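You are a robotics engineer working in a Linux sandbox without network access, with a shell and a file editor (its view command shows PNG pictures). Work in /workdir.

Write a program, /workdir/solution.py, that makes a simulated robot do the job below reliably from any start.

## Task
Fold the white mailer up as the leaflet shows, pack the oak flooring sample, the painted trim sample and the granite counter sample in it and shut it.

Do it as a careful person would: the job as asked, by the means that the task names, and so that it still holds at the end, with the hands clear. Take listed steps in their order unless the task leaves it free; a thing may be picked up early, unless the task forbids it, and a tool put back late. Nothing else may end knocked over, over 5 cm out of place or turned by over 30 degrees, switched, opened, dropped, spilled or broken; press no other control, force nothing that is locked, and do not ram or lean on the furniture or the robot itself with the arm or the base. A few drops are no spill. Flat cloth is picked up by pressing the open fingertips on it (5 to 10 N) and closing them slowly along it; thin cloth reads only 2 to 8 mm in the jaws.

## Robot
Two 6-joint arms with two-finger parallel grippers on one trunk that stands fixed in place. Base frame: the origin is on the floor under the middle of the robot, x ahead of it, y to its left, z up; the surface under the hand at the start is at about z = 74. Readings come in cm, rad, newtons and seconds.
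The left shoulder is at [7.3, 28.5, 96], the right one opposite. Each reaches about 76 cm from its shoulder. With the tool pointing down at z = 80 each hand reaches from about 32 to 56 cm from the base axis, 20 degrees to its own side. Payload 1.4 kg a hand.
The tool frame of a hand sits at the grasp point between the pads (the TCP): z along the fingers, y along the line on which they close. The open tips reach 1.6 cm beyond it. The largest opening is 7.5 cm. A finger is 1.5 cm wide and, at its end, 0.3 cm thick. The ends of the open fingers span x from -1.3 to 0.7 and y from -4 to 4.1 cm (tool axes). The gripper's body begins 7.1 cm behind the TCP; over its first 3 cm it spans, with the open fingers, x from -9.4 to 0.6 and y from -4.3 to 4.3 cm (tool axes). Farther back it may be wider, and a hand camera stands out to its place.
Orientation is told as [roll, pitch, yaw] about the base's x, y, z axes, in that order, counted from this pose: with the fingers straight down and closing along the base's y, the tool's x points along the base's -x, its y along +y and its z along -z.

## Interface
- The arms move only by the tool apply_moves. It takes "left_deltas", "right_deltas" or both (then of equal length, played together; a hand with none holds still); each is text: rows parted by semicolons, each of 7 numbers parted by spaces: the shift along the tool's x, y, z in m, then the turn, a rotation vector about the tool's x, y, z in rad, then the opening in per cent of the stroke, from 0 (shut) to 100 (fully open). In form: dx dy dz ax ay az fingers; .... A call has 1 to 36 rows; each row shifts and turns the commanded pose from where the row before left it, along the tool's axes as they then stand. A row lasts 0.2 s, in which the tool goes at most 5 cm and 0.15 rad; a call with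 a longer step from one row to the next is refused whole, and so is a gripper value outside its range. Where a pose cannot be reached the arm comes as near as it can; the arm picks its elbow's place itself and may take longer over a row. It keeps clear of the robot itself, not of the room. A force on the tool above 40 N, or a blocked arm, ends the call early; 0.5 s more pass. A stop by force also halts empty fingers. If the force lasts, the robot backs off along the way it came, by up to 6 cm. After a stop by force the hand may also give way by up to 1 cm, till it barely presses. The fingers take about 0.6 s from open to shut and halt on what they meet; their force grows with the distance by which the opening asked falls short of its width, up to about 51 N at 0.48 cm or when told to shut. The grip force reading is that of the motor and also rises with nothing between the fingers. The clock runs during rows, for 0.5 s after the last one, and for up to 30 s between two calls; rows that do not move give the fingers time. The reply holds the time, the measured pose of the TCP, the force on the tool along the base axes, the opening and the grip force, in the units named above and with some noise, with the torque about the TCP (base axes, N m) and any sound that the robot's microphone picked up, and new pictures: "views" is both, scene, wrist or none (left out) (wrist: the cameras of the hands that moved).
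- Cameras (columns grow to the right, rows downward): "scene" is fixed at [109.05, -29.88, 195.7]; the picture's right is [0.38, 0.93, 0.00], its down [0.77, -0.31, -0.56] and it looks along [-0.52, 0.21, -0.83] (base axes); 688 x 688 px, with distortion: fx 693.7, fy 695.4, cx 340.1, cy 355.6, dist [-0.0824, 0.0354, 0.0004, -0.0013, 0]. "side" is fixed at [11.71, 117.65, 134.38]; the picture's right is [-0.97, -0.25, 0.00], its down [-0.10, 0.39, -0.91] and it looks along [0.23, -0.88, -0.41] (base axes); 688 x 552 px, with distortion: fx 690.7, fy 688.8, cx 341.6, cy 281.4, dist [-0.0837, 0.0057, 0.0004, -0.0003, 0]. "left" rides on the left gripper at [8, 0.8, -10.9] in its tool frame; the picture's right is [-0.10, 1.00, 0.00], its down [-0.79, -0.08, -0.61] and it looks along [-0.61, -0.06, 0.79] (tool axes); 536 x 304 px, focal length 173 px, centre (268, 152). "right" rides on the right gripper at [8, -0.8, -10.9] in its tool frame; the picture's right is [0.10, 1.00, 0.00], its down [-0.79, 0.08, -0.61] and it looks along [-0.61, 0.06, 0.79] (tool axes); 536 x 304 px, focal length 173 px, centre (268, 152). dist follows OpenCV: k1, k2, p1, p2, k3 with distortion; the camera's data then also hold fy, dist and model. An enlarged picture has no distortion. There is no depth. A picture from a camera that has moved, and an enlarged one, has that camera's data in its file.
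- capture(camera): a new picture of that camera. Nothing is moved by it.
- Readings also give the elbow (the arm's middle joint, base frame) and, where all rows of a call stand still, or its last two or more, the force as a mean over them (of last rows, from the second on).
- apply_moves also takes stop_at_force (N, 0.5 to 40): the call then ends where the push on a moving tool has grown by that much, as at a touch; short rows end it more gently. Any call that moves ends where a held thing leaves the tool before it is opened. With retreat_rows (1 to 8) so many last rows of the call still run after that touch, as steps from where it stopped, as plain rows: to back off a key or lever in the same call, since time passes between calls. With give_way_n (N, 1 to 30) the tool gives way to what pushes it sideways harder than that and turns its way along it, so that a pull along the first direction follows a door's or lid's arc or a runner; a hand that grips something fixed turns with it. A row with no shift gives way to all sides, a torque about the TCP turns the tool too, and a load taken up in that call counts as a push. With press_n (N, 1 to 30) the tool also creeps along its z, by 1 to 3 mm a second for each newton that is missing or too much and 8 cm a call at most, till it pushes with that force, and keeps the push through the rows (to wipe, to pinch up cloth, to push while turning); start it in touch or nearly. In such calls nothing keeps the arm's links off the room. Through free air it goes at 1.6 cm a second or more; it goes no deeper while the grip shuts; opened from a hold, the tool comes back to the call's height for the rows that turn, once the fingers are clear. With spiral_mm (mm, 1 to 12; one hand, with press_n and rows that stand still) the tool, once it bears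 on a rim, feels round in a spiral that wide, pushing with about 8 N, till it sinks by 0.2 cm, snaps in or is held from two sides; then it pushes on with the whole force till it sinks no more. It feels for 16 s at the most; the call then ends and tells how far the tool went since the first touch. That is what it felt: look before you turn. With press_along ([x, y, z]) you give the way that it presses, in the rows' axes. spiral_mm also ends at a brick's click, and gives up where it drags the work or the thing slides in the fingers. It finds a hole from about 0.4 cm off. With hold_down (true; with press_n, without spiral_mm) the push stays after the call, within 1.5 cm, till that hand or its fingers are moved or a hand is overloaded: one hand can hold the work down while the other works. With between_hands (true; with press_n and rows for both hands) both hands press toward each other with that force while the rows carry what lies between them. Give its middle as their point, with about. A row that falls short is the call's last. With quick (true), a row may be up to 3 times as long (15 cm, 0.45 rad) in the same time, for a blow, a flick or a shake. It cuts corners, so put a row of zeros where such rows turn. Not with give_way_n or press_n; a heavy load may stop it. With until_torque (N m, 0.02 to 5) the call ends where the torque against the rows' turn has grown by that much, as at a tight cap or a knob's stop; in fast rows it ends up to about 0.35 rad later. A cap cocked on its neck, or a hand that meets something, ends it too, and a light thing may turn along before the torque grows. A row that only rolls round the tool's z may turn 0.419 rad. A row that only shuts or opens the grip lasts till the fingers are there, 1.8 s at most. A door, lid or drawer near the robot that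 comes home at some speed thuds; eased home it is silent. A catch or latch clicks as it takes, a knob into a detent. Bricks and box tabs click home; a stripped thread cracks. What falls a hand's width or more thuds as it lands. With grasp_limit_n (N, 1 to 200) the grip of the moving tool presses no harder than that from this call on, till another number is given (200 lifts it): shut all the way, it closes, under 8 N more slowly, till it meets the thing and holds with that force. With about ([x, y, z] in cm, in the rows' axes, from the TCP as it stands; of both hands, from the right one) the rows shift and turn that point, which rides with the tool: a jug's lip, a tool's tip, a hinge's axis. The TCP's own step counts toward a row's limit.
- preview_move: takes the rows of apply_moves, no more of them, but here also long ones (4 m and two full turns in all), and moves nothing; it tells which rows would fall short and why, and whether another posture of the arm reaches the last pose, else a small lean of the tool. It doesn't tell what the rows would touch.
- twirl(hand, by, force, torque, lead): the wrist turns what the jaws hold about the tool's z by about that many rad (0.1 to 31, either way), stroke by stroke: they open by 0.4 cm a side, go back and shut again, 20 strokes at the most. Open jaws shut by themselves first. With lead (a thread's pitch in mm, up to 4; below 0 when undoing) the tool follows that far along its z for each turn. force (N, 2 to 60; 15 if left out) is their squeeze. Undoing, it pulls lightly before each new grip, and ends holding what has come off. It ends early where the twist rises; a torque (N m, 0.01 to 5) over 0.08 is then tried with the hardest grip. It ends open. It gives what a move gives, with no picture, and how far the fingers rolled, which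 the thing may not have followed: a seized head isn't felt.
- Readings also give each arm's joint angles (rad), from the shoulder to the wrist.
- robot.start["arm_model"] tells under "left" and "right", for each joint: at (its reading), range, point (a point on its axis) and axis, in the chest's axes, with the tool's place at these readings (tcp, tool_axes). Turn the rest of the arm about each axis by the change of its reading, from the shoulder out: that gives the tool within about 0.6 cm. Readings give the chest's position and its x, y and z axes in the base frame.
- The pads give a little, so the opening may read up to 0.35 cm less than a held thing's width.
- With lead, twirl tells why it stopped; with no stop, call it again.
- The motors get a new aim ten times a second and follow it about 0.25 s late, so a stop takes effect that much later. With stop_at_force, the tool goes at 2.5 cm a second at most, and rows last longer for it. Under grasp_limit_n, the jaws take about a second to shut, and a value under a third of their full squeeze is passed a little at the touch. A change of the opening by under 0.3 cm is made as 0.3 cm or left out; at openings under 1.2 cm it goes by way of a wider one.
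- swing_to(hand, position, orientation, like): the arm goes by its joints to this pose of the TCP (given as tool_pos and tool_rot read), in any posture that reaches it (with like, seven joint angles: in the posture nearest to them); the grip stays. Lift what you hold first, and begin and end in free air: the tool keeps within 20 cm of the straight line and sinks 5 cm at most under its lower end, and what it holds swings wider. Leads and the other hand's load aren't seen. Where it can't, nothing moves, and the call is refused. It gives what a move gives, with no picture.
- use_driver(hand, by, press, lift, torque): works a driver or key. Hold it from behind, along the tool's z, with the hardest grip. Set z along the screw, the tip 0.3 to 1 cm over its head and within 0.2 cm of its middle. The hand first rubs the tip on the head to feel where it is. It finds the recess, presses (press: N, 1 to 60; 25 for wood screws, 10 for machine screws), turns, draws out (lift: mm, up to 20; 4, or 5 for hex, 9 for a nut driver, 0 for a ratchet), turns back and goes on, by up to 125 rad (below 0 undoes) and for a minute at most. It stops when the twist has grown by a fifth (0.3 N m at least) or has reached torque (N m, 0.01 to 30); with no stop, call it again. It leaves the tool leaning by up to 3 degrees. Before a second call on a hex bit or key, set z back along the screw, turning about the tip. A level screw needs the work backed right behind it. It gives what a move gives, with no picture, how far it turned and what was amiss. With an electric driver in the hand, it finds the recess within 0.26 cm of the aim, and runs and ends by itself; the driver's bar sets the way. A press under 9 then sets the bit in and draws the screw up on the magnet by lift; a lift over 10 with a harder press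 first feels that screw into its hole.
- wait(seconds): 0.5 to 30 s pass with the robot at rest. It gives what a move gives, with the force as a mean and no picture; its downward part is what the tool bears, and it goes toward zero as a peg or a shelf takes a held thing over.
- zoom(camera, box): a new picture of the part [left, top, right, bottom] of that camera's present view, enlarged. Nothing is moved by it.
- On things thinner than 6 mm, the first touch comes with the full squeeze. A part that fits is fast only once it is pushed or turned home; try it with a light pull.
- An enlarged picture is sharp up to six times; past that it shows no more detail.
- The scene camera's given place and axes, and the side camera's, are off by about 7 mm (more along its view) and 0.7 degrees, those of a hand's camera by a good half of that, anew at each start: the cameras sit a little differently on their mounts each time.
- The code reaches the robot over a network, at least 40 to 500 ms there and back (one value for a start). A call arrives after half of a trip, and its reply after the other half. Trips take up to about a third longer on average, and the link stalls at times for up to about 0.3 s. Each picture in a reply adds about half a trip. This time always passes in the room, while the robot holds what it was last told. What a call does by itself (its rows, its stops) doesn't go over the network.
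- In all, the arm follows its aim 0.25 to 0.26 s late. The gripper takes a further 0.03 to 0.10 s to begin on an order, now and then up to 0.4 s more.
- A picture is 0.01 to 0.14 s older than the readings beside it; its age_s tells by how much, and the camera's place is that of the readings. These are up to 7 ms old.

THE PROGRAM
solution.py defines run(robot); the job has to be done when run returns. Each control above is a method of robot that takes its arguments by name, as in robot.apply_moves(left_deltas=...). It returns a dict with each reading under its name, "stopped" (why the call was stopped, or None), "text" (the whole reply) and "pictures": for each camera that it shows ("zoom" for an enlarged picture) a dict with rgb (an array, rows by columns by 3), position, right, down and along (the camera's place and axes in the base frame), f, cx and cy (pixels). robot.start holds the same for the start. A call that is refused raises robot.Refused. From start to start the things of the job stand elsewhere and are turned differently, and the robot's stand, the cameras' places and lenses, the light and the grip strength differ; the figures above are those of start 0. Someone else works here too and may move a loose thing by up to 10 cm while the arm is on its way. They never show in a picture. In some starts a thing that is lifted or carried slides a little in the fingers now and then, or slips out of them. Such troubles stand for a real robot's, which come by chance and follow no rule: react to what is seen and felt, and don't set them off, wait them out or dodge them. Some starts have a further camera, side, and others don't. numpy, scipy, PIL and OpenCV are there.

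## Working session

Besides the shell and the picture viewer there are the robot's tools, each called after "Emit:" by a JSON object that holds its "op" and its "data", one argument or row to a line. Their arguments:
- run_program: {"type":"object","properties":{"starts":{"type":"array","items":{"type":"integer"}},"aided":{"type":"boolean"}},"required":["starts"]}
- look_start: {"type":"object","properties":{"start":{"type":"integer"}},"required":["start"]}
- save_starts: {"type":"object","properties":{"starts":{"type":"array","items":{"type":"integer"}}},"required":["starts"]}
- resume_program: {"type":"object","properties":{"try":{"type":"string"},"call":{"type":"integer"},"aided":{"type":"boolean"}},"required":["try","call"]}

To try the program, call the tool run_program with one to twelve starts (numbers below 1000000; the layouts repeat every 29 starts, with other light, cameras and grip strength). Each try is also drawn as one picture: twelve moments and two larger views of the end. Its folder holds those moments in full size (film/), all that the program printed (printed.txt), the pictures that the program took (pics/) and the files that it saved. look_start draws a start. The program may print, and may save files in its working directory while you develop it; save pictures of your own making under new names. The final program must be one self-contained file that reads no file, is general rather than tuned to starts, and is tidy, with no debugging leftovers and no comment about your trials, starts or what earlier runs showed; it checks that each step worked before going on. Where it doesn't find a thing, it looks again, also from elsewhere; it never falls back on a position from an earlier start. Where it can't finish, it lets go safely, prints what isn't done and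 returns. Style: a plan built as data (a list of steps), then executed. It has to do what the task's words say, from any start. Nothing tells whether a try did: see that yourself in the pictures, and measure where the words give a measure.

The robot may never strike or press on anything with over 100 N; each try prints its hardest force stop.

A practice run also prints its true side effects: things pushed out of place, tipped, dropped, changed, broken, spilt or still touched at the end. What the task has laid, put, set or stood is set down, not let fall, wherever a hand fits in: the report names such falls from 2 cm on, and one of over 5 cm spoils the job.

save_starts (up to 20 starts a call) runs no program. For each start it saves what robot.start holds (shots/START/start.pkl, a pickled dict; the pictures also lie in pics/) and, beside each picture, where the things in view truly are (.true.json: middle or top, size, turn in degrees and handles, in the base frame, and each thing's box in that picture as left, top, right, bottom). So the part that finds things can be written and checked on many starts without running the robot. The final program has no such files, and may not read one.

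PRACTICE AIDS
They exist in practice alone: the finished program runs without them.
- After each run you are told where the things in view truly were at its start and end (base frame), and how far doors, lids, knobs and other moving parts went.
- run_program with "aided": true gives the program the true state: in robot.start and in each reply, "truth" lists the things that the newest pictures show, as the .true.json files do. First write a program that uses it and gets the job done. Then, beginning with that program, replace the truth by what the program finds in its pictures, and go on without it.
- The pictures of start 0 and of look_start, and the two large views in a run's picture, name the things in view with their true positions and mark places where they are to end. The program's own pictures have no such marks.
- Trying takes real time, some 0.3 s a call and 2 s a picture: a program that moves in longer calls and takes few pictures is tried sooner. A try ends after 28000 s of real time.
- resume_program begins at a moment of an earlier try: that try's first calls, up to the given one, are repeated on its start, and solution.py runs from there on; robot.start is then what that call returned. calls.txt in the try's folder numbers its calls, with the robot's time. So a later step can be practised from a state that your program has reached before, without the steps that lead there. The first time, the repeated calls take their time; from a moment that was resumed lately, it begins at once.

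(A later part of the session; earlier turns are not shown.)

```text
truly, parts that move: white mailer front wall turns from 90 (shut) to 0 (open) degrees: 0 at the start, 0 to 159.5 on the way, 89.3 at the end; white mailer left front ear turns from 90 (shut) to 0 (open) degrees: -0 at the start, -72.4 to 90 on the way, 89.5 at the end; white mailer right lid wing turns from 90 (shut) to 0 (open) degrees: 0 at the start, -1.3 to 172 on the way, 94.7 at the end; white mailer right back ear turns from 90 (shut) to 0 (open) degrees: 0 at the start, 0 to 92.2 on the way, 89.5 at the end; white mailer left outer wall turns from 90 (shut) to 0 (open) degrees: -0 at the start, -0 to 90.3 on the way, 89.6 at the end; white mailer right front ear turns from 90 (shut) to 0 (open) degrees: -0 at the start, -72.4 to 90 on the way, 89.5 at the end; white mailer right inner wall turns from 90 (shut) to 0 (open) degrees: 0 at the start, 0 to 129.4 on the way, 90.5 at the end; white mailer right wall top turns from 90 (shut) to 0 (open) degrees: 0 at the start, 0 to 90.4 on the way, 89 at the end
The mailer is folded, packed and shut.

start 159: the program ran to its end; ended at 522 s after 380 calls; force stops 0; side effects: none; picture: runs/060_start159/film.png
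truly, at the start (base frame, cm): white mailer middle [41.3, 10.7, 74.1], turned -101.0 degrees; oak flooring sample middle [39.4, 47.0, 74.8], turned 150.0 degrees; white mailer inside top [41.7, 10.6, 74.3], turned -101.0 degrees; painted trim sample middle [64.0, -12.5, 74.8], turned -4.0 degrees; granite counter sample middle [44.6, -21.2, 74.8], turned 40.0 degrees; white mailer left front ear middle [34.8, 23.5, 74.1], turned to -0.0 degrees (shut 90.0, open 0.0); white mailer front wall middle [32.5, 12.3, 74.1], turned to -0.0 degrees (shut 90.0, open 0.0); white mailer left outer wall middle [43.7, 23.3, 74.1], turned to -0.0 degrees (shut 90.0, open 0.0); white mailer left wall top middle [44.4, 27.1, 74.1], turned to 0.0 degrees (shut 90.0, open 0.0); white mailer left inner wall middle [45.2, 30.9, 74.1], turned to 0.0 degrees (shut 90.0, open 0.0); white mailer left back ear middle [52.1, 20.2, 74.1], turned to 0.0 degrees (shut 90.0, open 0.0); white mailer right front ear middle [30.5, 1.1, 74.1], turned to -0.0 degrees (shut 90.0, open 0.0); white mailer back wall middle [50.1, 9.0, 74.1], turned to -0.0 degrees (shut 90.0, open 0.0); white mailer right outer wall middle [38.8, -2.0, 74.1], turned to -0.0 degrees (shut 90.0, open 0.0); white mailer left lid wing middle [60.7, 17.9, 74.1], turned to 0.0 degrees (shut 90.0, open 0.0); white mailer right wall top middle [38.1, -5.8, 74.1], turned to 0.0 degrees (shut 90.0, open 0.0)
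truly, at the end (base frame, cm): white mailer middle [37.0, 1.2, 74.1], turned -88.0 degrees; oak flooring sample middle [38.2, 1.3, 75.1], turned 93.0 degrees; white mailer inside top [37.4, 1.2, 74.3], turned -88.0 degrees; painted trim sample middle [37.8, 1.3, 76.7], turned 91.0 degrees; granite counter sample middle [38.0, 1.2, 78.3], turned 96.0 degrees; white mailer right wall top middle [37.3, -7.8, 81.3], turned to 89.3 degrees (shut 90.0, open 0.0); white mailer left wall top middle [36.8, 10.2, 81.3], turned to 88.8 degrees (shut 90.0, open 0.0); white mailer right front ear middle [34.3, -7.9, 77.6], turned to 89.5 degrees (shut 90.0, open 0.0); white mailer left front ear middle [33.7, 10.1, 77.6], turned to 89.5 degrees (shut 90.0, open 0.0); white mailer right outer wall middle [37.3, -8.1, 77.7], turned to 89.6 degrees (shut 90.0, open 0.0); white mailer left outer wall middle [36.7, 10.6, 77.7], turned to 89.6 degrees (shut 90.0, open 0.0); white mailer right inner wall middle [37.3, -7.4, 77.8], turned to 90.1 degrees (shut 90.0, open 0.0); white mailer right lid wing middle [37.5, -6.8, 78.4], turned to 93.5 degrees (shut 90.0, open 0.0); white mailer left inner wall middle [36.8, 9.8, 77.8], turned to 90.7 degrees (shut 90.0, open 0.0); white mailer right back ear middle [40.2, -7.7, 77.5], turned to 89.5 degrees (shut 90.0, open 0.0); white mailer left lid wing middle [37.0, 9.2, 78.4], turned to 93.9 degrees (shut 90.0, open 0.0)
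truly, parts that move: white mailer left front ear turns from 90 (shut) to 0 (open) degrees: -0 at the start, -66 to 90 on the way, 89.5 at the end; white mailer front wall turns from 90 (shut) to 0 (open) degrees: -0 at the start, -0 to 157.8 on the way, 89.3 at the end; white mailer left outer wall turns from 90 (shut) to 0 (open) degrees: -0 at the start, -0 to 90.4 on the way, 89.6 at the end; white mailer left wall top turns from 90 (shut) to 0 (open) degrees: 0 at the start, 0 to 89.8 on the way, 88.8 at the end; white mailer left inner wall turns from 90 (shut) to 0 (open) degrees: 0 at the start, 0 to 129.5 on the way, 90.7 at the end; white mailer left back ear turns from 90 (shut) to 0 (open) degrees: 0 at the start, 0 to 90.6 on the way, 89.5 at the end; white mailer right front ear turns from 90 (shut) to 0 (open) degrees: -0 at the start, -66 to 90 on the way, 89.5 at the end; white mailer back wall turns from 90 (shut) to 0 (open) degrees: -0 at the start, -0.3 to 91.1 on the way, 91 at the end
The mailer is folded, packed and shut.

start 160: the program ran to its end; ended at 615 s after 398 calls; force stops 0; side effects: none; picture: runs/060_start160/film.png
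truly, at the start (base frame, cm): white mailer middle [27.5, -10.3, 74.2], turned -116.0 degrees; oak flooring sample middle [33.6, 34.5, 74.8], turned 88.0 degrees; white mailer inside top [27.9, -10.5, 74.3], turned -116.0 degrees; painted trim sample middle [46.0, -38.3, 74.8], turned -61.0 degrees; granite counter sample middle [26.5, -33.5, 74.8], turned 166.0 degrees; white mailer right back ear middle [30.4, -24.4, 74.1], turned to 0.0 degrees (shut 90.0, open 0.0); white mailer left front ear middle [24.6, 3.8, 74.2], turned to -0.0 degrees (shut 90.0, open 0.0); white mailer left outer wall middle [33.2, 1.3, 74.1], turned to -0.0 degrees (shut 90.0, open 0.0); white mailer left wall top middle [34.9, 4.8, 74.1], turned to 0.0 degrees (shut 90.0, open 0.0); white mailer right outer wall middle [21.8, -21.9, 74.2], turned to -0.0 degrees (shut 90.0, open 0.0); white mailer right wall top middle [20.1, -25.4, 74.1], turned to 0.0 degrees (shut 90.0, open 0.0); white mailer right lid wing middle [38.6, -27.8, 74.2], turned to 0.0 degrees (shut 90.0, open 0.0); white mailer right inner wall middle [18.5, -28.8, 74.1], turned to 0.0 degrees (shut 90.0, open 0.0); white mailer left inner wall middle [36.6, 8.2, 74.1], turned to 0.0 degrees (shut 90.0, open 0.0); white mailer front wall middle [19.5, -6.4, 74.2], turned to 0.0 degrees (shut 90.0, open 0.0); white mailer left back ear middle [40.4, -3.9, 74.1], turned to 0.0 degrees (shut 90.0, open 0.0)
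truly, at the end (base frame, cm): white mailer middle [38.3, -2.6, 74.1], turned -93.0 degrees; oak flooring sample middle [39.3, -2.8, 75.1], turned -93.0 degrees; white mailer inside top [38.7, -2.6, 74.3], turned -93.0 degrees; painted trim sample middle [39.0, -2.2, 76.7], turned 87.0 degrees; granite counter sample middle [38.8, -2.9, 78.3], turned -92.0 degrees; white mailer left wall top middle [38.8, 6.4, 81.3], turned to 88.8 degrees (shut 90.0, open 0.0); white mailer right wall top middle [37.8, -11.6, 81.3], turned to 85.5 degrees (shut 90.0, open 0.0); white mailer left front ear middle [35.8, 6.5, 77.6], turned to 89.5 degrees (shut 90.0, open 0.0); white mailer right front ear middle [34.8, -11.5, 77.6], turned to 89.5 degrees (shut 90.0, open 0.0); white mailer left outer wall middle [38.8, 6.7, 77.7], turned to 89.6 degrees (shut 90.0, open 0.0); white mailer right outer wall middle [37.8, -12.0, 77.7], turned to 89.6 degrees (shut 90.0, open 0.0); white mailer left inner wall middle [38.8, 6.0, 77.8], turned to 90.6 degrees (shut 90.0, open 0.0); white mailer right inner wall middle [37.8, -11.2, 77.8], turned to 93.9 degrees (shut 90.0, open 0.0); white mailer left lid wing middle [38.9, 5.4, 78.4], turned to 93.1 degrees (shut 90.0, open 0.0); white mailer right lid wing middle [38.1, -10.6, 78.4], turned to 94.2 degrees (shut 90.0, open 0.0); white mailer right back ear middle [40.8, -11.8, 77.5], turned to 89.5 degrees (shut 90.0, open 0.0)
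truly, parts that move: white mailer right back ear turns from 90 (shut) to 0 (open) degrees: 0 at the start, 0 to 93.5 on the way, 89.5 at the end; white mailer left front ear turns from 90 (shut) to 0 (open) degrees: -0 at the start, -70 to 90 on the way, 89.5 at the end; white mailer left outer wall turns from 90 (shut) to 0 (open) degrees: -0 at the start, -0 to 90.3 on the way, 89.6 at the end; white mailer left wall top turns from 90 (shut) to 0 (open) degrees: 0 at the start, 0 to 98.9 on the way, 88.8 at the end; white mailer right outer wall turns from 90 (shut) to 0 (open) degrees: -0 at the start, -6.7 to 90.4 on the way, 89.6 at the end; white mailer right wall top turns from 90 (shut) to 0 (open) degrees: 0 at the start, 0 to 86.9 on the way, 85.5 at the end; white mailer right lid wing turns from 90 (shut) to 0 (open) degrees: 0 at the start, -1.2 to 172 on the way, 94.2 at the end; white mailer right inner wall turns from 90 (shut) to 0 (open) degrees: 0 at the start, 0 to 129.3 on the way, 93.9 at the end
The mailer is folded, packed and shut.

start 161: the program ran to its end; ended at 500 s after 345 calls; force stops 0; side effects: none; picture: runs/060_start161/film.png
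truly, at the start (base frame, cm): white mailer middle [44.5, 0.7, 74.1], turned -103.0 degrees; oak flooring sample middle [55.9, 37.4, 74.8], turned -149.0 degrees; white mailer inside top [44.9, 0.6, 74.3], turned -103.0 degrees; painted trim sample middle [55.5, -35.0, 74.8], turned 136.0 degrees; granite counter sample middle [68.4, -23.4, 74.8], turned 175.0 degrees; white mailer left front ear middle [38.5, 13.8, 74.1], turned to -0.0 degrees (shut 90.0, open 0.0); white mailer front wall middle [35.8, 2.7, 74.1], turned to 0.0 degrees (shut 90.0, open 0.0); white mailer right front ear middle [33.4, -8.4, 74.1], turned to -0.0 degrees (shut 90.0, open 0.0); white mailer right wall top middle [40.8, -15.6, 74.1], turned to 0.0 degrees (shut 90.0, open 0.0); white mailer right inner wall middle [39.9, -19.3, 74.1], turned to 0.0 degrees (shut 90.0, open 0.0); white mailer right outer wall middle [41.6, -11.8, 74.1], turned to -0.0 degrees (shut 90.0, open 0.0); white mailer left outer wall middle [47.4, 13.3, 74.1], turned to -0.0 degrees (shut 90.0, open 0.0); white mailer left wall top middle [48.3, 17.1, 74.1], turned to 0.0 degrees (shut 90.0, open 0.0); white mailer left inner wall middle [49.2, 20.8, 74.1], turned to 0.0 degrees (shut 90.0, open 0.0); white mailer right back ear middle [50.6, -12.3, 74.1], turned to 0.0 degrees (shut 90.0, open 0.0); white mailer left back ear middle [55.7, 9.8, 74.1], turned to 0.0 degrees (shut 90.0, open 0.0)
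truly, at the end (base frame, cm): white mailer middle [39.4, 0.9, 74.1], turned -93.0 degrees; oak flooring sample middle [40.2, 0.7, 75.1], turned 87.0 degrees; white mailer inside top [39.8, 0.9, 74.3], turned -93.0 degrees; painted trim sample middle [39.9, 1.0, 76.7], turned -94.0 degrees; granite counter sample middle [40.1, 0.8, 78.3], turned -90.0 degrees; white mailer right wall top middle [39.0, -8.1, 81.3], turned to 89.0 degrees (shut 90.0, open 0.0); white mailer left wall top middle [39.9, 10.0, 81.2], turned to 90.8 degrees (shut 90.0, open 0.0); white mailer left front ear middle [36.8, 10.1, 77.6], turned to 89.5 degrees (shut 90.0, open 0.0); white mailer right front ear middle [35.9, -7.9, 77.6], turned to 89.5 degrees (shut 90.0, open 0.0); white mailer right outer wall middle [38.9, -8.4, 77.7], turned to 89.6 degrees (shut 90.0, open 0.0); white mailer left outer wall middle [39.9, 10.3, 77.7], turned to 89.6 degrees (shut 90.0, open 0.0); white mailer right inner wall middle [39.0, -7.7, 77.8], turned to 90.4 degrees (shut 90.0, open 0.0); white mailer right lid wing middle [39.2, -7.1, 78.4], turned to 93.7 degrees (shut 90.0, open 0.0); white mailer left inner wall middle [39.8, 9.6, 77.7], turned to 88.6 degrees (shut 90.0, open 0.0); white mailer left lid wing middle [40.0, 9.1, 78.4], turned to 90.7 degrees (shut 90.0, open 0.0); white mailer right back ear middle [41.9, -8.2, 77.5], turned to 89.5 degrees (shut 90.0, open 0.0)
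truly, parts that move: white mailer left front ear turns from 90 (shut) to 0 (open) degrees: -0 at the start, -69.7 to 90 on the way, 89.5 at the end; white mailer front wall turns from 90 (shut) to 0 (open) degrees: 0 at the start, 0 to 158.7 on the way, 89.3 at the end; white mailer right front ear turns from 90 (shut) to 0 (open) degrees: -0 at the start, -69.7 to 90 on the way, 89.5 at the end; white mailer right wall top turns from 90 (shut) to 0 (open) degrees: 0 at the start, 0 to 90.2 on the way, 89 at the end; white mailer right inner wall turns from 90 (shut) to 0 (open) degrees: 0 at the start, 0 to 107.6 on the way, 90.4 at the end; white mailer right outer wall turns from 90 (shut) to 0 (open) degrees: -0 at the start, -0.2 to 90.3 on the way, 89.6 at the end; white mailer left outer wall turns from 90 (shut) to 0 (open) degrees: -0 at the start, -0 to 90.3 on the way, 89.6 at the end; white mailer left wall top turns from 90 (shut) to 0 (open) degrees: 0 at the start, 0 to 96.8 on the way, 90.8 at the end
The mailer is folded, packed and shut.

start 162: the program ran to its end; ended at 533 s after 364 calls; force stops 0; side effects: none; picture: runs/060_start162/film.png
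truly, at the start (base frame, cm): white mailer middle [42.9, -3.2, 74.1], turned -88.0 degrees; oak flooring sample middle [37.0, 31.7, 74.8], turned -17.0 degrees; white mailer inside top [43.3, -3.2, 74.3], turned -88.0 degrees; painted trim sample middle [42.6, -41.2, 74.8], turned -92.0 degrees; granite counter sample middle [56.5, -27.8, 74.8], turned -4.0 degrees; white mailer right inner wall middle [43.8, -23.8, 74.1], turned to 0.0 degrees (shut 90.0, open 0.0); white mailer right front ear middle [34.6, -15.0, 74.1], turned to -0.0 degrees (shut 90.0, open 0.0); white mailer right wall top middle [43.6, -20.0, 74.1], turned to 0.0 degrees (shut 90.0, open 0.0); white mailer right outer wall middle [43.4, -16.1, 74.1], turned to -0.0 degrees (shut 90.0, open 0.0); white mailer left front ear middle [33.6, 7.8, 74.1], turned to -0.0 degrees (shut 90.0, open 0.0); white mailer front wall middle [34.0, -3.6, 74.1], turned to 0.0 degrees (shut 90.0, open 0.0); white mailer left outer wall middle [42.3, 9.7, 74.1], turned to -0.0 degrees (shut 90.0, open 0.0); white mailer right back ear middle [52.2, -14.2, 74.1], turned to 0.0 degrees (shut 90.0, open 0.0); white mailer left wall top middle [42.1, 13.6, 74.1], turned to 0.0 degrees (shut 90.0, open 0.0); white mailer left inner wall middle [42.0, 17.4, 74.1], turned to 0.0 degrees (shut 90.0, open 0.0); white mailer left back ear middle [51.2, 8.6, 74.1], turned to 0.0 degrees (shut 90.0, open 0.0)
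truly, at the end (base frame, cm): white mailer middle [35.5, 1.6, 74.1], turned -94.0 degrees; oak flooring sample middle [36.8, 2.2, 75.1], turned -93.0 degrees; white mailer inside top [35.9, 1.5, 74.3], turned -94.0 degrees; painted trim sample middle [36.4, 1.8, 76.7], turned 88.0 degrees; granite counter sample middle [36.6, 1.0, 78.3], turned 88.0 degrees; white mailer right wall top middle [34.8, -7.4, 81.3], turned to 89.1 degrees (shut 90.0, open 0.0); white mailer left wall top middle [36.2, 10.6, 81.3], turned to 89.3 degrees (shut 90.0, open 0.0); white mailer left front ear middle [33.2, 10.8, 77.6], turned to 89.5 degrees (shut 90.0, open 0.0); white mailer right outer wall middle [34.8, -7.7, 77.7], turned to 89.6 degrees (shut 90.0, open 0.0); white mailer left outer wall middle [36.3, 10.9, 77.7], turned to 89.6 degrees (shut 90.0, open 0.0); white mailer right front ear middle [31.8, -7.2, 77.6], turned to 89.5 degrees (shut 90.0, open 0.0); white mailer left inner wall middle [36.2, 10.2, 77.8], turned to 90.1 degrees (shut 90.0, open 0.0); white mailer right inner wall middle [34.9, -7.0, 77.8], turned to 90.3 degrees (shut 90.0, open 0.0); white mailer left lid wing middle [36.4, 9.8, 78.4], turned to 89.2 degrees (shut 90.0, open 0.0); white mailer right lid wing middle [35.1, -6.5, 78.4], turned to 92.2 degrees (shut 90.0, open 0.0); white mailer right back ear middle [37.8, -7.6, 77.5], turned to 89.5 degrees (shut 90.0, open 0.0)
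truly, parts that move: white mailer right inner wall turns from 90 (shut) to 0 (open) degrees: 0 at the start, 0 to 106 on the way, 90.3 at the end; white mailer right front ear turns from 90 (shut) to 0 (open) degrees: -0 at the start, -73 to 90 on the way, 89.5 at the end; white mailer right wall top turns from 90 (shut) to 0 (open) degrees: 0 at the start, 0 to 99.2 on the way, 89.1 at the end; white mailer right outer wall turns from 90 (shut) to 0 (open) degrees: -0 at the start, -1.4 to 90.3 on the way, 89.6 at the end; white mailer left front ear turns from 90 (shut) to 0 (open) degrees: -0 at the start, -73 to 90 on the way, 89.5 at the end; white mailer front wall turns from 90 (shut) to 0 (open) degrees: 0 at the start, 0 to 159.7 on the way, 89.3 at the end; white mailer left outer wall turns from 90 (shut) to 0 (open) degrees: -0 at the start, -0 to 90.4 on the way, 89.6 at the end; white mailer right back ear turns from 90 (shut) to 0 (open) degrees: 0 at the start, 0 to 92.3 on the way, 89.5 at the end
The mailer is folded, packed and shut.

start 163: the program ran to its end; ended at 664 s after 369 calls; force stops 0; side effects: none; picture: runs/060_start163/film.png
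truly, at the start (base frame, cm): white mailer middle [44.2, -13.9, 74.1], turned -96.0 degrees; oak flooring sample middle [46.8, 24.6, 74.8], turned 150.0 degrees; white mailer inside top [44.6, -13.9, 74.3], turned -96.0 degrees; painted trim sample middle [60.8, -42.1, 74.8], turned -74.0 degrees; granite counter sample middle [48.0, -50.6, 74.8], turned -129.0 degrees; white mailer right front ear middle [34.2, -24.2, 74.1], turned to -0.0 degrees (shut 90.0, open 0.0); white mailer right outer wall middle [42.8, -26.7, 74.1], turned to -0.0 degrees (shut 90.0, open 0.0); white mailer right wall top middle [42.4, -30.6, 74.1], turned to 0.0 degrees (shut 90.0, open 0.0); white mailer left front ear middle [36.7, -1.6, 74.1], turned to -0.0 degrees (shut 90.0, open 0.0); white mailer right inner wall middle [42.0, -34.3, 74.1], turned to 0.0 degrees (shut 90.0, open 0.0); white mailer front wall middle [35.4, -12.9, 74.1], turned to 0.0 degrees (shut 90.0, open 0.0); white mailer left outer wall middle [45.6, -1.0, 74.1], turned to -0.0 degrees (shut 90.0, open 0.0); white mailer left wall top middle [46.0, 2.8, 74.1], turned to 0.0 degrees (shut 90.0, open 0.0); white mailer left inner wall middle [46.4, 6.6, 74.1], turned to 0.0 degrees (shut 90.0, open 0.0); white mailer right back ear middle [51.8, -26.1, 74.1], turned to 0.0 degrees (shut 90.0, open 0.0); white mailer back wall middle [53.1, -14.8, 74.1], turned to -0.0 degrees (shut 90.0, open 0.0)
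truly, at the end (base frame, cm): white mailer middle [39.3, 1.0, 74.1], turned -94.0 degrees; oak flooring sample middle [40.3, 1.1, 75.1], turned 86.0 degrees; white mailer inside top [39.7, 1.0, 74.3], turned -94.0 degrees; painted trim sample middle [40.0, 0.4, 76.7], turned 86.0 degrees; granite counter sample middle [40.0, 0.1, 78.3], turned -93.0 degrees; white mailer left wall top middle [39.9, 10.0, 81.3], turned to 90.0 degrees (shut 90.0, open 0.0); white mailer right wall top middle [38.7, -8.0, 81.3], turned to 87.0 degrees (shut 90.0, open 0.0); white mailer left front ear middle [36.9, 10.2, 77.6], turned to 89.5 degrees (shut 90.0, open 0.0); white mailer right front ear middle [35.7, -7.8, 77.6], turned to 89.5 degrees (shut 90.0, open 0.0); white mailer left outer wall middle [39.9, 10.3, 77.7], turned to 89.6 degrees (shut 90.0, open 0.0); white mailer right outer wall middle [38.7, -8.3, 77.7], turned to 89.6 degrees (shut 90.0, open 0.0); white mailer left inner wall middle [39.9, 9.6, 77.8], turned to 89.5 degrees (shut 90.0, open 0.0); white mailer right inner wall middle [38.7, -7.6, 77.8], turned to 92.4 degrees (shut 90.0, open 0.0); white mailer left lid wing middle [40.0, 8.9, 78.4], turned to 94.5 degrees (shut 90.0, open 0.0); white mailer right lid wing middle [39.0, -7.0, 78.4], turned to 94.3 degrees (shut 90.0, open 0.0); white mailer right back ear middle [41.6, -8.2, 77.5], turned to 89.5 degrees (shut 90.0, open 0.0)
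truly, parts that move: white mailer right front ear turns from 90 (shut) to 0 (open) degrees: -0 at the start, -74 to 90 on the way, 89.5 at the end; white mailer right outer wall turns from 90 (shut) to 0 (open) degrees: -0 at the start, -5.5 to 90.4 on the way, 89.6 at the end; white mailer right wall top turns from 90 (shut) to 0 (open) degrees: 0 at the start, 0 to 88.5 on the way, 87 at the end; white mailer left front ear turns from 90 (shut) to 0 (open) degrees: -0 at the start, -74 to 90 on the way, 89.5 at the end; white mailer right inner wall turns from 90 (shut) to 0 (open) degrees: 0 at the start, 0 to 133 on the way, 92.4 at the end; white mailer front wall turns from 90 (shut) to 0 (open) degrees: 0 at the start, 0 to 160 on the way, 89.3 at the end; white mailer left outer wall turns from 90 (shut) to 0 (open) degrees: -0 at the start, -0 to 90.3 on the way, 89.6 at the end; white mailer left wall top turns from 90 (shut) to 0 (open) degrees: 0 at the start, 0 to 99.2 on the way, 90 at the end
The mailer is folded, packed and shut.

start 165: the program ran to its end; ended at 667 s after 413 calls; force stops 0; side effects: none; picture: runs/060_start165/film.png
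truly, at the start (base frame, cm): white mailer middle [46.0, 8.7, 74.1], turned -79.0 degrees; oak flooring sample middle [53.7, 46.9, 74.8], turned -120.0 degrees; white mailer inside top [46.4, 8.7, 74.3], turned -79.0 degrees; painted trim sample middle [68.8, -13.9, 74.8], turned -134.0 degrees; granite counter sample middle [50.2, -25.3, 74.8], turned 18.0 degrees; white mailer left front ear middle [35.3, 18.2, 74.1], turned to -0.0 degrees (shut 90.0, open 0.0); white mailer right front ear middle [39.5, -4.2, 74.1], turned to -0.0 degrees (shut 90.0, open 0.0); white mailer left outer wall middle [43.7, 21.3, 74.1], turned to -0.0 degrees (shut 90.0, open 0.0); white mailer front wall middle [37.3, 7.0, 74.1], turned to 0.0 degrees (shut 90.0, open 0.0); white mailer left wall top middle [43.0, 25.2, 74.1], turned to 0.0 degrees (shut 90.0, open 0.0); white mailer left inner wall middle [42.3, 28.9, 74.1], turned to 0.0 degrees (shut 90.0, open 0.0); white mailer right wall top middle [49.1, -7.8, 74.1], turned to 0.0 degrees (shut 90.0, open 0.0); white mailer right outer wall middle [48.4, -4.0, 74.1], turned to -0.0 degrees (shut 90.0, open 0.0); white mailer left back ear middle [52.6, 21.5, 74.1], turned to 0.0 degrees (shut 90.0, open 0.0); white mailer right inner wall middle [49.8, -11.6, 74.1], turned to 0.0 degrees (shut 90.0, open 0.0); white mailer back wall middle [54.8, 10.3, 74.1], turned to -0.0 degrees (shut 90.0, open 0.0)
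truly, at the end (base frame, cm): white mailer middle [34.8, -0.1, 74.1], turned -120.0 degrees; oak flooring sample middle [34.4, -0.5, 75.1], turned 63.0 degrees; white mailer inside top [35.1, -0.3, 74.3], turned -120.0 degrees; painted trim sample middle [56.0, -23.6, 74.8], turned 180.0 degrees; granite counter sample middle [48.6, -32.8, 74.8], turned 3.0 degrees; white mailer right lid wing middle [33.8, -12.0, 86.4], turned to 1.4 degrees (shut 90.0, open 0.0); white mailer lid middle [39.2, -2.6, 86.5], turned to 1.4 degrees (shut 90.0, open 0.0); white mailer right back ear middle [32.8, -9.3, 77.5], turned to 89.5 degrees (shut 90.0, open 0.0); white mailer back wall middle [39.4, -2.7, 77.7], turned to 90.8 degrees (shut 90.0, open 0.0); white mailer tuck flap middle [38.9, -2.4, 94.9], turned to -0.4 degrees (shut 90.0, open 0.0); white mailer right wall top middle [30.3, -7.9, 81.3], turned to 89.8 degrees (shut 90.0, open 0.0); white mailer right outer wall middle [30.1, -8.2, 77.7], turned to 89.6 degrees (shut 90.0, open 0.0); white mailer right inner wall middle [30.5, -7.6, 77.8], turned to 89.6 degrees (shut 90.0, open 0.0); white mailer right front ear middle [27.7, -6.4, 77.6], turned to 89.5 degrees (shut 90.0, open 0.0); white mailer left lid wing middle [44.6, 6.8, 86.4], turned to 0.3 degrees (shut 90.0, open 0.0); white mailer left back ear middle [41.8, 6.3, 77.5], turned to 89.5 degrees (shut 90.0, open 0.0)
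truly, parts that move: white mailer left front ear turns from 90 (shut) to 0 (open) degrees: -0 at the start, -72.1 to 90 on the way, 89.5 at the end; white mailer right front ear turns from 90 (shut) to 0 (open) degrees: -0 at the start, -72.1 to 90 on the way, 89.5 at the end; white mailer left outer wall turns from 90 (shut) to 0 (open) degrees: -0 at the start, -0 to 90.4 on the way, 89.6 at the end; white mailer front wall turns from 90 (shut) to 0 (open) degrees: 0 at the start, 0 to 159.4 on the way, 89.5 at the end; white mailer left wall top turns from 90 (shut) to 0 (open) degrees: 0 at the start, 0 to 88.9 on the way, 84.2 at the end; white mailer left inner wall turns from 90 (shut) to 0 (open) degrees: 0 at the start, 0 to 121 on the way, 95.2 at the end; white mailer right wall top turns from 90 (shut) to 0 (open) degrees: 0 at the start, 0 to 99.2 on the way, 89.8 at the end; white mailer right outer wall turns from 90 (shut) to 0 (open) degrees: -0 at the start, -1.5 to 90.3 on the way, 89.6 at the end
Could not pack the painted trim sample: the mailer is not to be seen. Not done: pack the painted trim sample; pack the granite counter sample; fold the tuck; fold the wings; shut the lid.

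start 166: the program ran to its end; ended at 661 s after 460 calls; force stops 0; side effects: none; picture: runs/060_start166/film.png
truly, at the start (base frame, cm): white mailer middle [42.6, -1.4, 74.1], turned -94.0 degrees; oak flooring sample middle [46.6, 39.7, 74.8], turned 104.0 degrees; white mailer inside top [43.0, -1.4, 74.3], turned -94.0 degrees; painted trim sample middle [31.9, -20.6, 74.8], turned 79.0 degrees; granite counter sample middle [52.0, -38.4, 74.8], turned 33.0 degrees; white mailer right front ear middle [33.0, -12.1, 74.1], turned to -0.0 degrees (shut 90.0, open 0.0); white mailer right outer wall middle [41.7, -14.2, 74.1], turned to -0.0 degrees (shut 90.0, open 0.0); white mailer right wall top middle [41.4, -18.1, 74.1], turned to 0.0 degrees (shut 90.0, open 0.0); white mailer right inner wall middle [41.1, -21.9, 74.1], turned to 0.0 degrees (shut 90.0, open 0.0); white mailer front wall middle [33.7, -0.7, 74.1], turned to 0.0 degrees (shut 90.0, open 0.0); white mailer left front ear middle [34.7, 10.7, 74.1], turned to -0.0 degrees (shut 90.0, open 0.0); white mailer right back ear middle [50.6, -13.4, 74.1], turned to 0.0 degrees (shut 90.0, open 0.0); white mailer left outer wall middle [43.6, 11.5, 74.1], turned to -0.0 degrees (shut 90.0, open 0.0); white mailer left wall top middle [43.9, 15.4, 74.1], turned to 0.0 degrees (shut 90.0, open 0.0); white mailer left inner wall middle [44.1, 19.2, 74.1], turned to 0.0 degrees (shut 90.0, open 0.0); white mailer back wall middle [51.6, -2.0, 74.1], turned to -0.0 degrees (shut 90.0, open 0.0)
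truly, at the end (base frame, cm): white mailer middle [35.6, 0.0, 74.1], turned -91.0 degrees; oak flooring sample middle [36.8, 0.3, 75.1], turned -91.0 degrees; white mailer inside top [36.0, -0.1, 74.3], turned -91.0 degrees; painted trim sample middle [36.7, -0.8, 76.7], turned -92.0 degrees; granite counter sample middle [37.3, -0.3, 78.3], turned 92.0 degrees; white mailer left wall top middle [35.8, 9.0, 81.3], turned to 89.4 degrees (shut 90.0, open 0.0); white mailer right wall top middle [35.4, -9.1, 81.3], turned to 89.1 degrees (shut 90.0, open 0.0); white mailer left front ear middle [32.7, 9.0, 77.6], turned to 89.5 degrees (shut 90.0, open 0.0); white mailer right front ear middle [32.4, -9.0, 77.6], turned to 89.5 degrees (shut 90.0, open 0.0); white mailer left outer wall middle [35.8, 9.3, 77.7], turned to 89.6 degrees (shut 90.0, open 0.0); white mailer right outer wall middle [35.4, -9.4, 77.7], turned to 89.6 degrees (shut 90.0, open 0.0); white mailer left inner wall middle [35.7, 8.6, 77.8], turned to 90.0 degrees (shut 90.0, open 0.0); white mailer right inner wall middle [35.4, -8.7, 77.8], turned to 90.3 degrees (shut 90.0, open 0.0); white mailer left lid wing middle [35.9, 8.2, 78.4], turned to 89.2 degrees (shut 90.0, open 0.0); white mailer right lid wing middle [35.6, -8.2, 78.4], turned to 92.0 degrees (shut 90.0, open 0.0); white mailer right back ear middle [38.3, -9.1, 77.5], turned to 89.5 degrees (shut 90.0, open 0.0)
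truly, parts that move: white mailer right front ear turns from 90 (shut) to 0 (open) degrees: -0 at the start, -69.9 to 89.9 on the way, 89.5 at the end; white mailer right outer wall turns from 90 (shut) to 0 (open) degrees: -0 at the start, -4 to 90.3 on the way, 89.6 at the end; white mailer right wall top turns from 90 (shut) to 0 (open) degrees: 0 at the start, 0 to 90.6 on the way, 89.1 at the end; white mailer right inner wall turns from 90 (shut) to 0 (open) degrees: 0 at the start, 0 to 105.5 on the way, 90.3 at the end; white mailer front wall turns from 90 (shut) to 0 (open) degrees: 0 at the start, 0 to 158.8 on the way, 89.3 at the end; white mailer left front ear turns from 90 (shut) to 0 (open) degrees: -0 at the start, -69.9 to 90 on the way, 89.5 at the end; white mailer right back ear turns from 90 (shut) to 0 (open) degrees: 0 at the start, 0 to 92.4 on the way, 89.5 at the end; white mailer left outer wall turns from 90 (shut) to 0 (open) degrees: -0 at the start, -0 to 90.4 on the way, 89.6 at the end
The mailer is folded, packed and shut.

start 167: the program ran to its end; ended at 495 s after 384 calls; force stops 0; side effects: none; picture: runs/060_start167/film.png
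truly, at the start (base frame, cm): white mailer middle [42.2, 9.3, 74.1], turned -109.0 degrees; oak flooring sample middle [45.5, 39.2, 74.8], turned -1.0 degrees; white mailer inside top [42.6, 9.2, 74.3], turned -109.0 degrees; painted trim sample middle [53.0, -21.1, 74.8], turned -130.0 degrees; granite counter sample middle [40.0, -25.9, 74.8], turned -8.0 degrees; white mailer front wall middle [33.8, 12.3, 74.1], turned to 0.0 degrees (shut 90.0, open 0.0); white mailer left front ear middle [37.7, 23.0, 74.1], turned to -0.0 degrees (shut 90.0, open 0.0); white mailer right front ear middle [30.1, 1.5, 74.1], turned to -0.0 degrees (shut 90.0, open 0.0); white mailer left outer wall middle [46.5, 21.5, 74.1], turned to -0.0 degrees (shut 90.0, open 0.0); white mailer left wall top middle [47.8, 25.1, 74.1], turned to 0.0 degrees (shut 90.0, open 0.0); white mailer right outer wall middle [37.9, -2.9, 74.1], turned to -0.0 degrees (shut 90.0, open 0.0); white mailer left inner wall middle [49.1, 28.7, 74.1], turned to 0.0 degrees (shut 90.0, open 0.0); white mailer back wall middle [50.7, 6.3, 74.1], turned to -0.0 degrees (shut 90.0, open 0.0); white mailer right wall top middle [36.6, -6.5, 74.1], turned to 0.0 degrees (shut 90.0, open 0.0); white mailer left back ear middle [54.3, 17.1, 74.1], turned to 0.0 degrees (shut 90.0, open 0.0); white mailer right back ear middle [46.7, -4.4, 74.1], turned to 0.0 degrees (shut 90.0, open 0.0)
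truly, at the end (base frame, cm): white mailer middle [37.6, 0.1, 74.1], turned -91.0 degrees; oak flooring sample middle [38.6, 0.0, 75.1], turned -91.0 degrees; white mailer inside top [38.0, 0.1, 74.3], turned -91.0 degrees; painted trim sample middle [38.1, 0.4, 76.7], turned -90.0 degrees; granite counter sample middle [38.0, -0.3, 78.3], turned 91.0 degrees; white mailer right wall top middle [37.5, -8.9, 81.3], turned to 88.0 degrees (shut 90.0, open 0.0); white mailer left wall top middle [37.7, 9.1, 81.3], turned to 89.6 degrees (shut 90.0, open 0.0); white mailer left front ear middle [34.6, 9.1, 77.6], turned to 89.5 degrees (shut 90.0, open 0.0); white mailer right front ear middle [34.4, -8.9, 77.6], turned to 89.5 degrees (shut 90.0, open 0.0); white mailer right outer wall middle [37.5, -9.3, 77.7], turned to 89.6 degrees (shut 90.0, open 0.0); white mailer left outer wall middle [37.7, 9.5, 77.7], turned to 89.6 degrees (shut 90.0, open 0.0); white mailer right inner wall middle [37.5, -8.5, 77.8], turned to 91.4 degrees (shut 90.0, open 0.0); white mailer left inner wall middle [37.6, 8.7, 77.8], turned to 89.8 degrees (shut 90.0, open 0.0); white mailer right lid wing middle [37.7, -7.9, 78.4], turned to 94.0 degrees (shut 90.0, open 0.0); white mailer left lid wing middle [37.8, 8.1, 78.4], turned to 93.7 degrees (shut 90.0, open 0.0); white mailer right back ear middle [40.4, -8.9, 77.5], turned to 89.5 degrees (shut 90.0, open 0.0)
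truly, parts that move: white mailer front wall turns from 90 (shut) to 0 (open) degrees: 0 at the start, 0 to 159.2 on the way, 89.3 at the end; white mailer left front ear turns from 90 (shut) to 0 (open) degrees: -0 at the start, -71.4 to 90 on the way, 89.5 at the end; white mailer right front ear turns from 90 (shut) to 0 (open) degrees: -0 at the start, -71.4 to 90 on the way, 89.5 at the end; white mailer left outer wall turns from 90 (shut) to 0 (open) degrees: -0 at the start, -0 to 90.4 on the way, 89.6 at the end; white mailer left wall top turns from 90 (shut) to 0 (open) degrees: 0 at the start, 0 to 90.9 on the way, 89.6 at the end; white mailer right outer wall turns from 90 (shut) to 0 (open) degrees: -0 at the start, -4 to 90.4 on the way, 89.6 at the end; white mailer left inner wall turns from 90 (shut) to 0 (open) degrees: 0 at the start, 0 to 129.6 on the way, 89.8 at the end; white mailer back wall turns from 90 (shut) to 0 (open) degrees: -0 at the start, -0.1 to 91.1 on the way, 91 at the end
The mailer is folded, packed and shut.

start 168: the program ran to its end; ended at 482 s after 350 calls; force stops 0; side effects: none; picture: runs/060_start168/film.png
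truly, at the start (base frame, cm): white mailer middle [42.8, -4.4, 74.1], turned -107.0 degrees; oak flooring sample middle [56.8, 27.3, 74.8], turned -64.0 degrees; white mailer inside top [43.2, -4.5, 74.3], turned -107.0 degrees; painted trim sample middle [67.8, -27.9, 74.8], turned -32.0 degrees; granite counter sample middle [55.2, -40.2, 74.8], turned 133.0 degrees; white mailer right inner wall middle [36.9, -24.1, 74.1], turned to 0.0 degrees (shut 90.0, open 0.0); white mailer right wall top middle [38.0, -20.4, 74.1], turned to 0.0 degrees (shut 90.0, open 0.0); white mailer right outer wall middle [39.1, -16.7, 74.1], turned to -0.0 degrees (shut 90.0, open 0.0); white mailer right front ear middle [31.1, -12.7, 74.1], turned to -0.0 degrees (shut 90.0, open 0.0); white mailer right back ear middle [48.0, -17.8, 74.1], turned to 0.0 degrees (shut 90.0, open 0.0); white mailer front wall middle [34.3, -1.8, 74.1], turned to 0.0 degrees (shut 90.0, open 0.0); white mailer left front ear middle [37.7, 9.1, 74.1], turned to -0.0 degrees (shut 90.0, open 0.0); white mailer back wall middle [51.4, -7.0, 74.1], turned to -0.0 degrees (shut 90.0, open 0.0); white mailer right lid wing middle [56.6, -19.8, 74.1], turned to 0.0 degrees (shut 90.0, open 0.0); white mailer left outer wall middle [46.5, 8.0, 74.1], turned to -0.0 degrees (shut 90.0, open 0.0); white mailer left wall top middle [47.6, 11.7, 74.1], turned to 0.0 degrees (shut 90.0, open 0.0)
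truly, at the end (base frame, cm): white mailer middle [39.3, 1.5, 74.1], turned -91.0 degrees; oak flooring sample middle [40.1, 1.8, 75.1], turned -93.0 degrees; white mailer inside top [39.7, 1.5, 74.3], turned -91.0 degrees; painted trim sample middle [40.4, 2.5, 76.7], turned 88.0 degrees; granite counter sample middle [40.2, 1.3, 78.3], turned -90.0 degrees; white mailer left wall top middle [39.5, 10.5, 81.2], turned to 90.5 degrees (shut 90.0, open 0.0); white mailer right wall top middle [39.1, -7.5, 81.3], turned to 89.6 degrees (shut 90.0, open 0.0); white mailer left front ear middle [36.5, 10.6, 77.6], turned to 89.5 degrees (shut 90.0, open 0.0); white mailer right front ear middle [36.1, -7.4, 77.6], turned to 89.5 degrees (shut 90.0, open 0.0); white mailer right outer wall middle [39.1, -7.8, 77.7], turned to 89.6 degrees (shut 90.0, open 0.0); white mailer left outer wall middle [39.5, 10.9, 77.7], turned to 89.6 degrees (shut 90.0, open 0.0); white mailer left inner wall middle [39.5, 10.2, 77.8], turned to 88.9 degrees (shut 90.0, open 0.0); white mailer right inner wall middle [39.2, -7.1, 77.8], turned to 89.8 degrees (shut 90.0, open 0.0); white mailer left lid wing middle [39.7, 9.5, 78.4], turned to 94.0 degrees (shut 90.0, open 0.0); white mailer right lid wing middle [39.4, -6.5, 78.4], turned to 93.4 degrees (shut 90.0, open 0.0); white mailer right back ear middle [42.1, -7.5, 77.5], turned to 89.5 degrees (shut 90.0, open 0.0)
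truly, parts that move: white mailer right inner wall turns from 90 (shut) to 0 (open) degrees: 0 at the start, 0 to 125.6 on the way, 89.8 at the end; white mailer right wall top turns from 90 (shut) to 0 (open) degrees: 0 at the start, 0 to 91 on the way, 89.6 at the end; white mailer right outer wall turns from 90 (shut) to 0 (open) degrees: -0 at the start, -4.3 to 90.4 on the way, 89.6 at the end; white mailer right front ear turns from 90 (shut) to 0 (open) degrees: -0 at the start, -72 to 90 on the way, 89.5 at the end; white mailer right back ear turns from 90 (shut) to 0 (open) degrees: 0 at the start, 0 to 92.3 on the way, 89.5 at the end; white mailer front wall turns from 90 (shut) to 0 (open) degrees: 0 at the start, 0 to 159.4 on the way, 89.3 at the end; white mailer left front ear turns from 90 (shut) to 0 (open) degrees: -0 at the start, -72 to 90 on the way, 89.5 at the end; white mailer back wall turns from 90 (shut) to 0 (open) degrees: -0 at the start, -0.2 to 91.1 on the way, 91 at the end
The mailer is folded, packed and shut.
```

```bash
cd /workdir; awk '/stand the box free/{f=1} f' runs/060_start165/log.txt | cut -c1-260 | head -70; grep -E "TROUBLE|     call|LOST|NONE" runs/060_start*/log.txt | grep -v "click, click$\|in reach$\|left the tool\|would fall short" | grep -v "start165" | cut -c1-220
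```

```text
== stand the box free call 248 t398
  L49 c252 t401 carry<place_box q0.87 [38.7 -0.1 -0.2] d [ 0.1  0.  -0.2]
  L50 c257 t407 place_box q0.86 [38.6  0.2 -0.2] d [ 0.1  0.3 -0.2]
== pack the oak flooring sample call 257 t407
  L51 c262 t415 find_sample<approach q0.84 [38.7  0.2 -0. ] d [ 0.2  0.3 -0. ]
     find oak f [53.5 47.5 60. ] d [-0.2  0.6  0. ]
  L52 c268 t429 lay_in<pack q0.85 [38.7  0.2 -0.1] d [ 0.2  0.3 -0.1]
== pack the painted trim sample call 274 t443
  L53 c279 t450 find_sample<approach q0.83 [38.6  0.1 -0.4] d [-0.1  0.2 -0.4]
     find paint [ 56.8 -23.    0. ] d [0.5 0.7 0. ]
  L54 c284 t460 lay_in<pack q0.42 LOST [38.2 -2.2 -4.6] d [ 2.8 -3.1 18.4]
  TROUBLE the mailer is not to be seen @ pack>lay_in>look call 284 | l tip [-10.6  37.   16.2] gap 7.51 F [ 0.1 -0.2 -0.6] | r tip [-1.5 19.9  2.5] gap 5.30 F [-0.1  0.4 -1.1]
     call 286 every row is in reach
     call 288 every row is in reach
  L55 c292 t474 back_off q0.61 [ 37.7   1.  -17.2] d [ 1.9 -0.3  2.8]
== pack the painted trim sample attempt 1 call 292 t474
  L56 c296 t479 reach<hold_side q0.90 [ 36.    1.1 -21.3] d [0.1 0.1 0.7]
  L57 c301 t486 carry<place_box q0.91 [38.8 -0.5 -1.7] d [0.2 0.1 0.3]
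  L58 c305 t490 place_box<pack q0.89 [38.8 -0.4 -1.5] d [0.2 0.2 0.5]
  L59 c310 t498 find_sample<approach q0.83 [38.6 -0.3 -1.9] d [0.  0.3 0.1]
     find paint [ 56.5 -23.    0. ] d [0.4 0.5 1. ]
  L60 c315 t509 lay_in<pack q0.42 LOST [36.9 -2.7 -4.4] d [ 2.  -2.5 25.6]
  TROUBLE the mailer is not to be seen @ pack>lay_in>look call 315 | l tip [-11.6  36.7  16.2] gap 7.45 F [ 0.   0.1 -0.7] | r tip [-1.1 20.   2.8] gap 5.30 F [ 0.5 -0.4 -1.5]
     call 317 every row is in reach
     call 319 every row is in reach
  L61 c323 t522 back_off q0.82 [ 35.5   0.  -30.5] d [0.6 0.1 0.5]
== pack the painted trim sample attempt 2 call 323 t522
  L62 c327 t527 reach<hold_side q0.89 [ 35.1  -0.  -31. ] d [0.2 0.1 0. ]
  L63 c332 t534 carry<place_box q0.89 [39.  -0.3 -1.4] d [ 0.2  0.2 -0.4]
  L64 c336 t538 place_box<pack q0.88 [39.  -0.2 -1.4] d [ 0.2  0.2 -0.4]
  L65 c341 t546 find_sample<approach q0.81 [38.8 -0.1 -1.6] d [ 0.   0.3 -0.6]
     find paint [ 56.2 -23.    0. ] d [0.1 0.6 0. ]
  L66 c346 t557 lay_in<pack q0.45 LOST [37.4 -2.6 -6.4] d [ 2.4 -2.7 23.6]
  TROUBLE the mailer is not to be seen @ pack>lay_in>look call 346 | l tip [-11.6  36.7  16.2] gap 7.51 F [-0.1 -1.  -0.9] | r tip [-1.4 20.   2.7] gap 5.30 F [-2.1 -1.  -0.6]
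     call 348 every row is in reach
     call 350 every row is in reach
  L67 c354 t570 back_off q0.81 [ 35.5   0.4 -30.2] d [ 0.5  0.3 -0.2]
== pack the painted trim sample attempt 3 call 354 t570
  L68 c358 t575 reach<hold_side q0.83 [ 35.2   0.3 -30.7] d [ 0.2  0.2 -0.7]
  L69 c363 t582 carry<place_box q0.88 [39.  -0.2 -1.6] d [ 0.3  0.3 -0.6]
  L70 c367 t586 place_box<pack q0.86 [39.1 -0.2 -1.5] d [ 0.4  0.2 -0.5]
  L71 c372 t594 find_sample<approach q0.82 [38.9 -0.1 -1.7] d [ 0.2  0.3 -0.7]
     find paint [ 56.2 -23.    0. ] d [0.1 0.7 1. ]
  L72 c377 t605 lay_in<pack q0.53 LOST [ 37.   -3.  -11.8] d [ 2.  -3.1 18.2] fw=50(90) row=105(90)
  TROUBLE the mailer is not to be seen @ pack>lay_in>look call 377 | l tip [-11.5  36.5  16.3] gap 7.51 F [-0.7  0.8  0.2] | r tip [-1.1 20.   2.8] gap 5.30 F [ 0.9  0.5 -0.7]
     call 379 every row is in reach
     call 381 every row is in reach
  L73 c385 t618 back_off q0.80 [ 35.7   0.4 -29.8] d [0.7 0.3 0.2] fw=90 row=93(90)
== pack the painted trim sample attempt 4 call 385 t618
  L74 c389 t623 reach<hold_side q0.84 [ 35.4   0.3 -30.4] d [ 0.4  0.2 -0.4]
  L75 c394 t631 carry<place_box q0.89 [38.9 -0.2 -1.9] d [ 0.5  0.2 -0.9]
  L76 c398 t634 place_box<pack q0.88 [38.9 -0.1 -1.8] d [ 0.4  0.3 -0.8]
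  L77 c403 t642 find_sample<approach q0.81 [38.7 -0.1 -2. ] d [ 0.2  0.3 -1. ]
     find paint [ 56.5 -23.    0. ] d [0.4 0.6 1. ]
  L78 c408 t653 lay_in<pack q0.42 LOST [37.4 -1.2  0.3] d [ 2.6 -1.1 30.3] fw=102(90) lw=-38 rw=8(3)
  TROUBLE the mailer is not to be seen @ pack>lay_in>look call 408 | l tip [-11.9  36.5  16.2] gap 7.51 F [-0.3 -0.2  0.5] | r tip [-1.1 19.9  2.9] gap 5.30 F [ 2.  -0.4 -0.7]
== let go call 408 t653
     call 410 every row is in reach
     call 412 every row is in reach
END t667 calls 413
runs/060_start166/log.txt:  L21 c102 t145 crease_front_wall<stand_front_wall q0.24 LOST [26.9 -3.3 10.1] d [-5.3 -0.7 -9.9] fw=12(3) lfe=10 lbe=47 lwt=13(11) rfe=-27(1) rbe=104(92) row=-37(-0) rwt=9(23) riw=5(21)
runs/060_start166/log.txt:  TROUBLE the mailer is not to be seen @ stand_front_wall>crease_front_wall>look call 102 | l tip [-11.4  36.8  16.1] gap 7.49 F [ 0.9  0.5 -0.4] | r tip [ 2.2 23.9  6.9] gap 3.01 F [ 0.   0.2 -
runs/060_start166/log.txt:  TROUBLE the painted trim sample is not in the jaws @ pack>lay_in>grasp>check_load call 295 | l tip [-12.3  35.6  16.1] gap 7.24 F [ 0.4 -0.3 -0.6] | r tip [-1.8 34.6  0.5] gap 0.00 F [-1.2  0.
runs/060_start166/log.txt:  TROUBLE the wing is not in the jaws @ fold_wings>pinch_wing>note_hold call 402 | l tip [ 5.4  5.  11.7] gap 0.00 F [-0.3  0.  -0.4] | r tip [ 4.5  5.5 11.4] gap 0.56 F [-0.2  0.6  1.7]
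runs/060_start168/log.txt:  L62 c339 t459 lower_lid<shut_lid q0.55 LOST [39.1  0.3 -2.7] d [-0.2 -1.3 -1.7] lid=47(47) tuck=123(129)
runs/060_start168/log.txt:  L63 c343 t461 lower_lid<shut_lid q0.51 LOST [38.9  0.2 -2.2] d [-0.4 -1.4 -1.2] lid=64(65)
```

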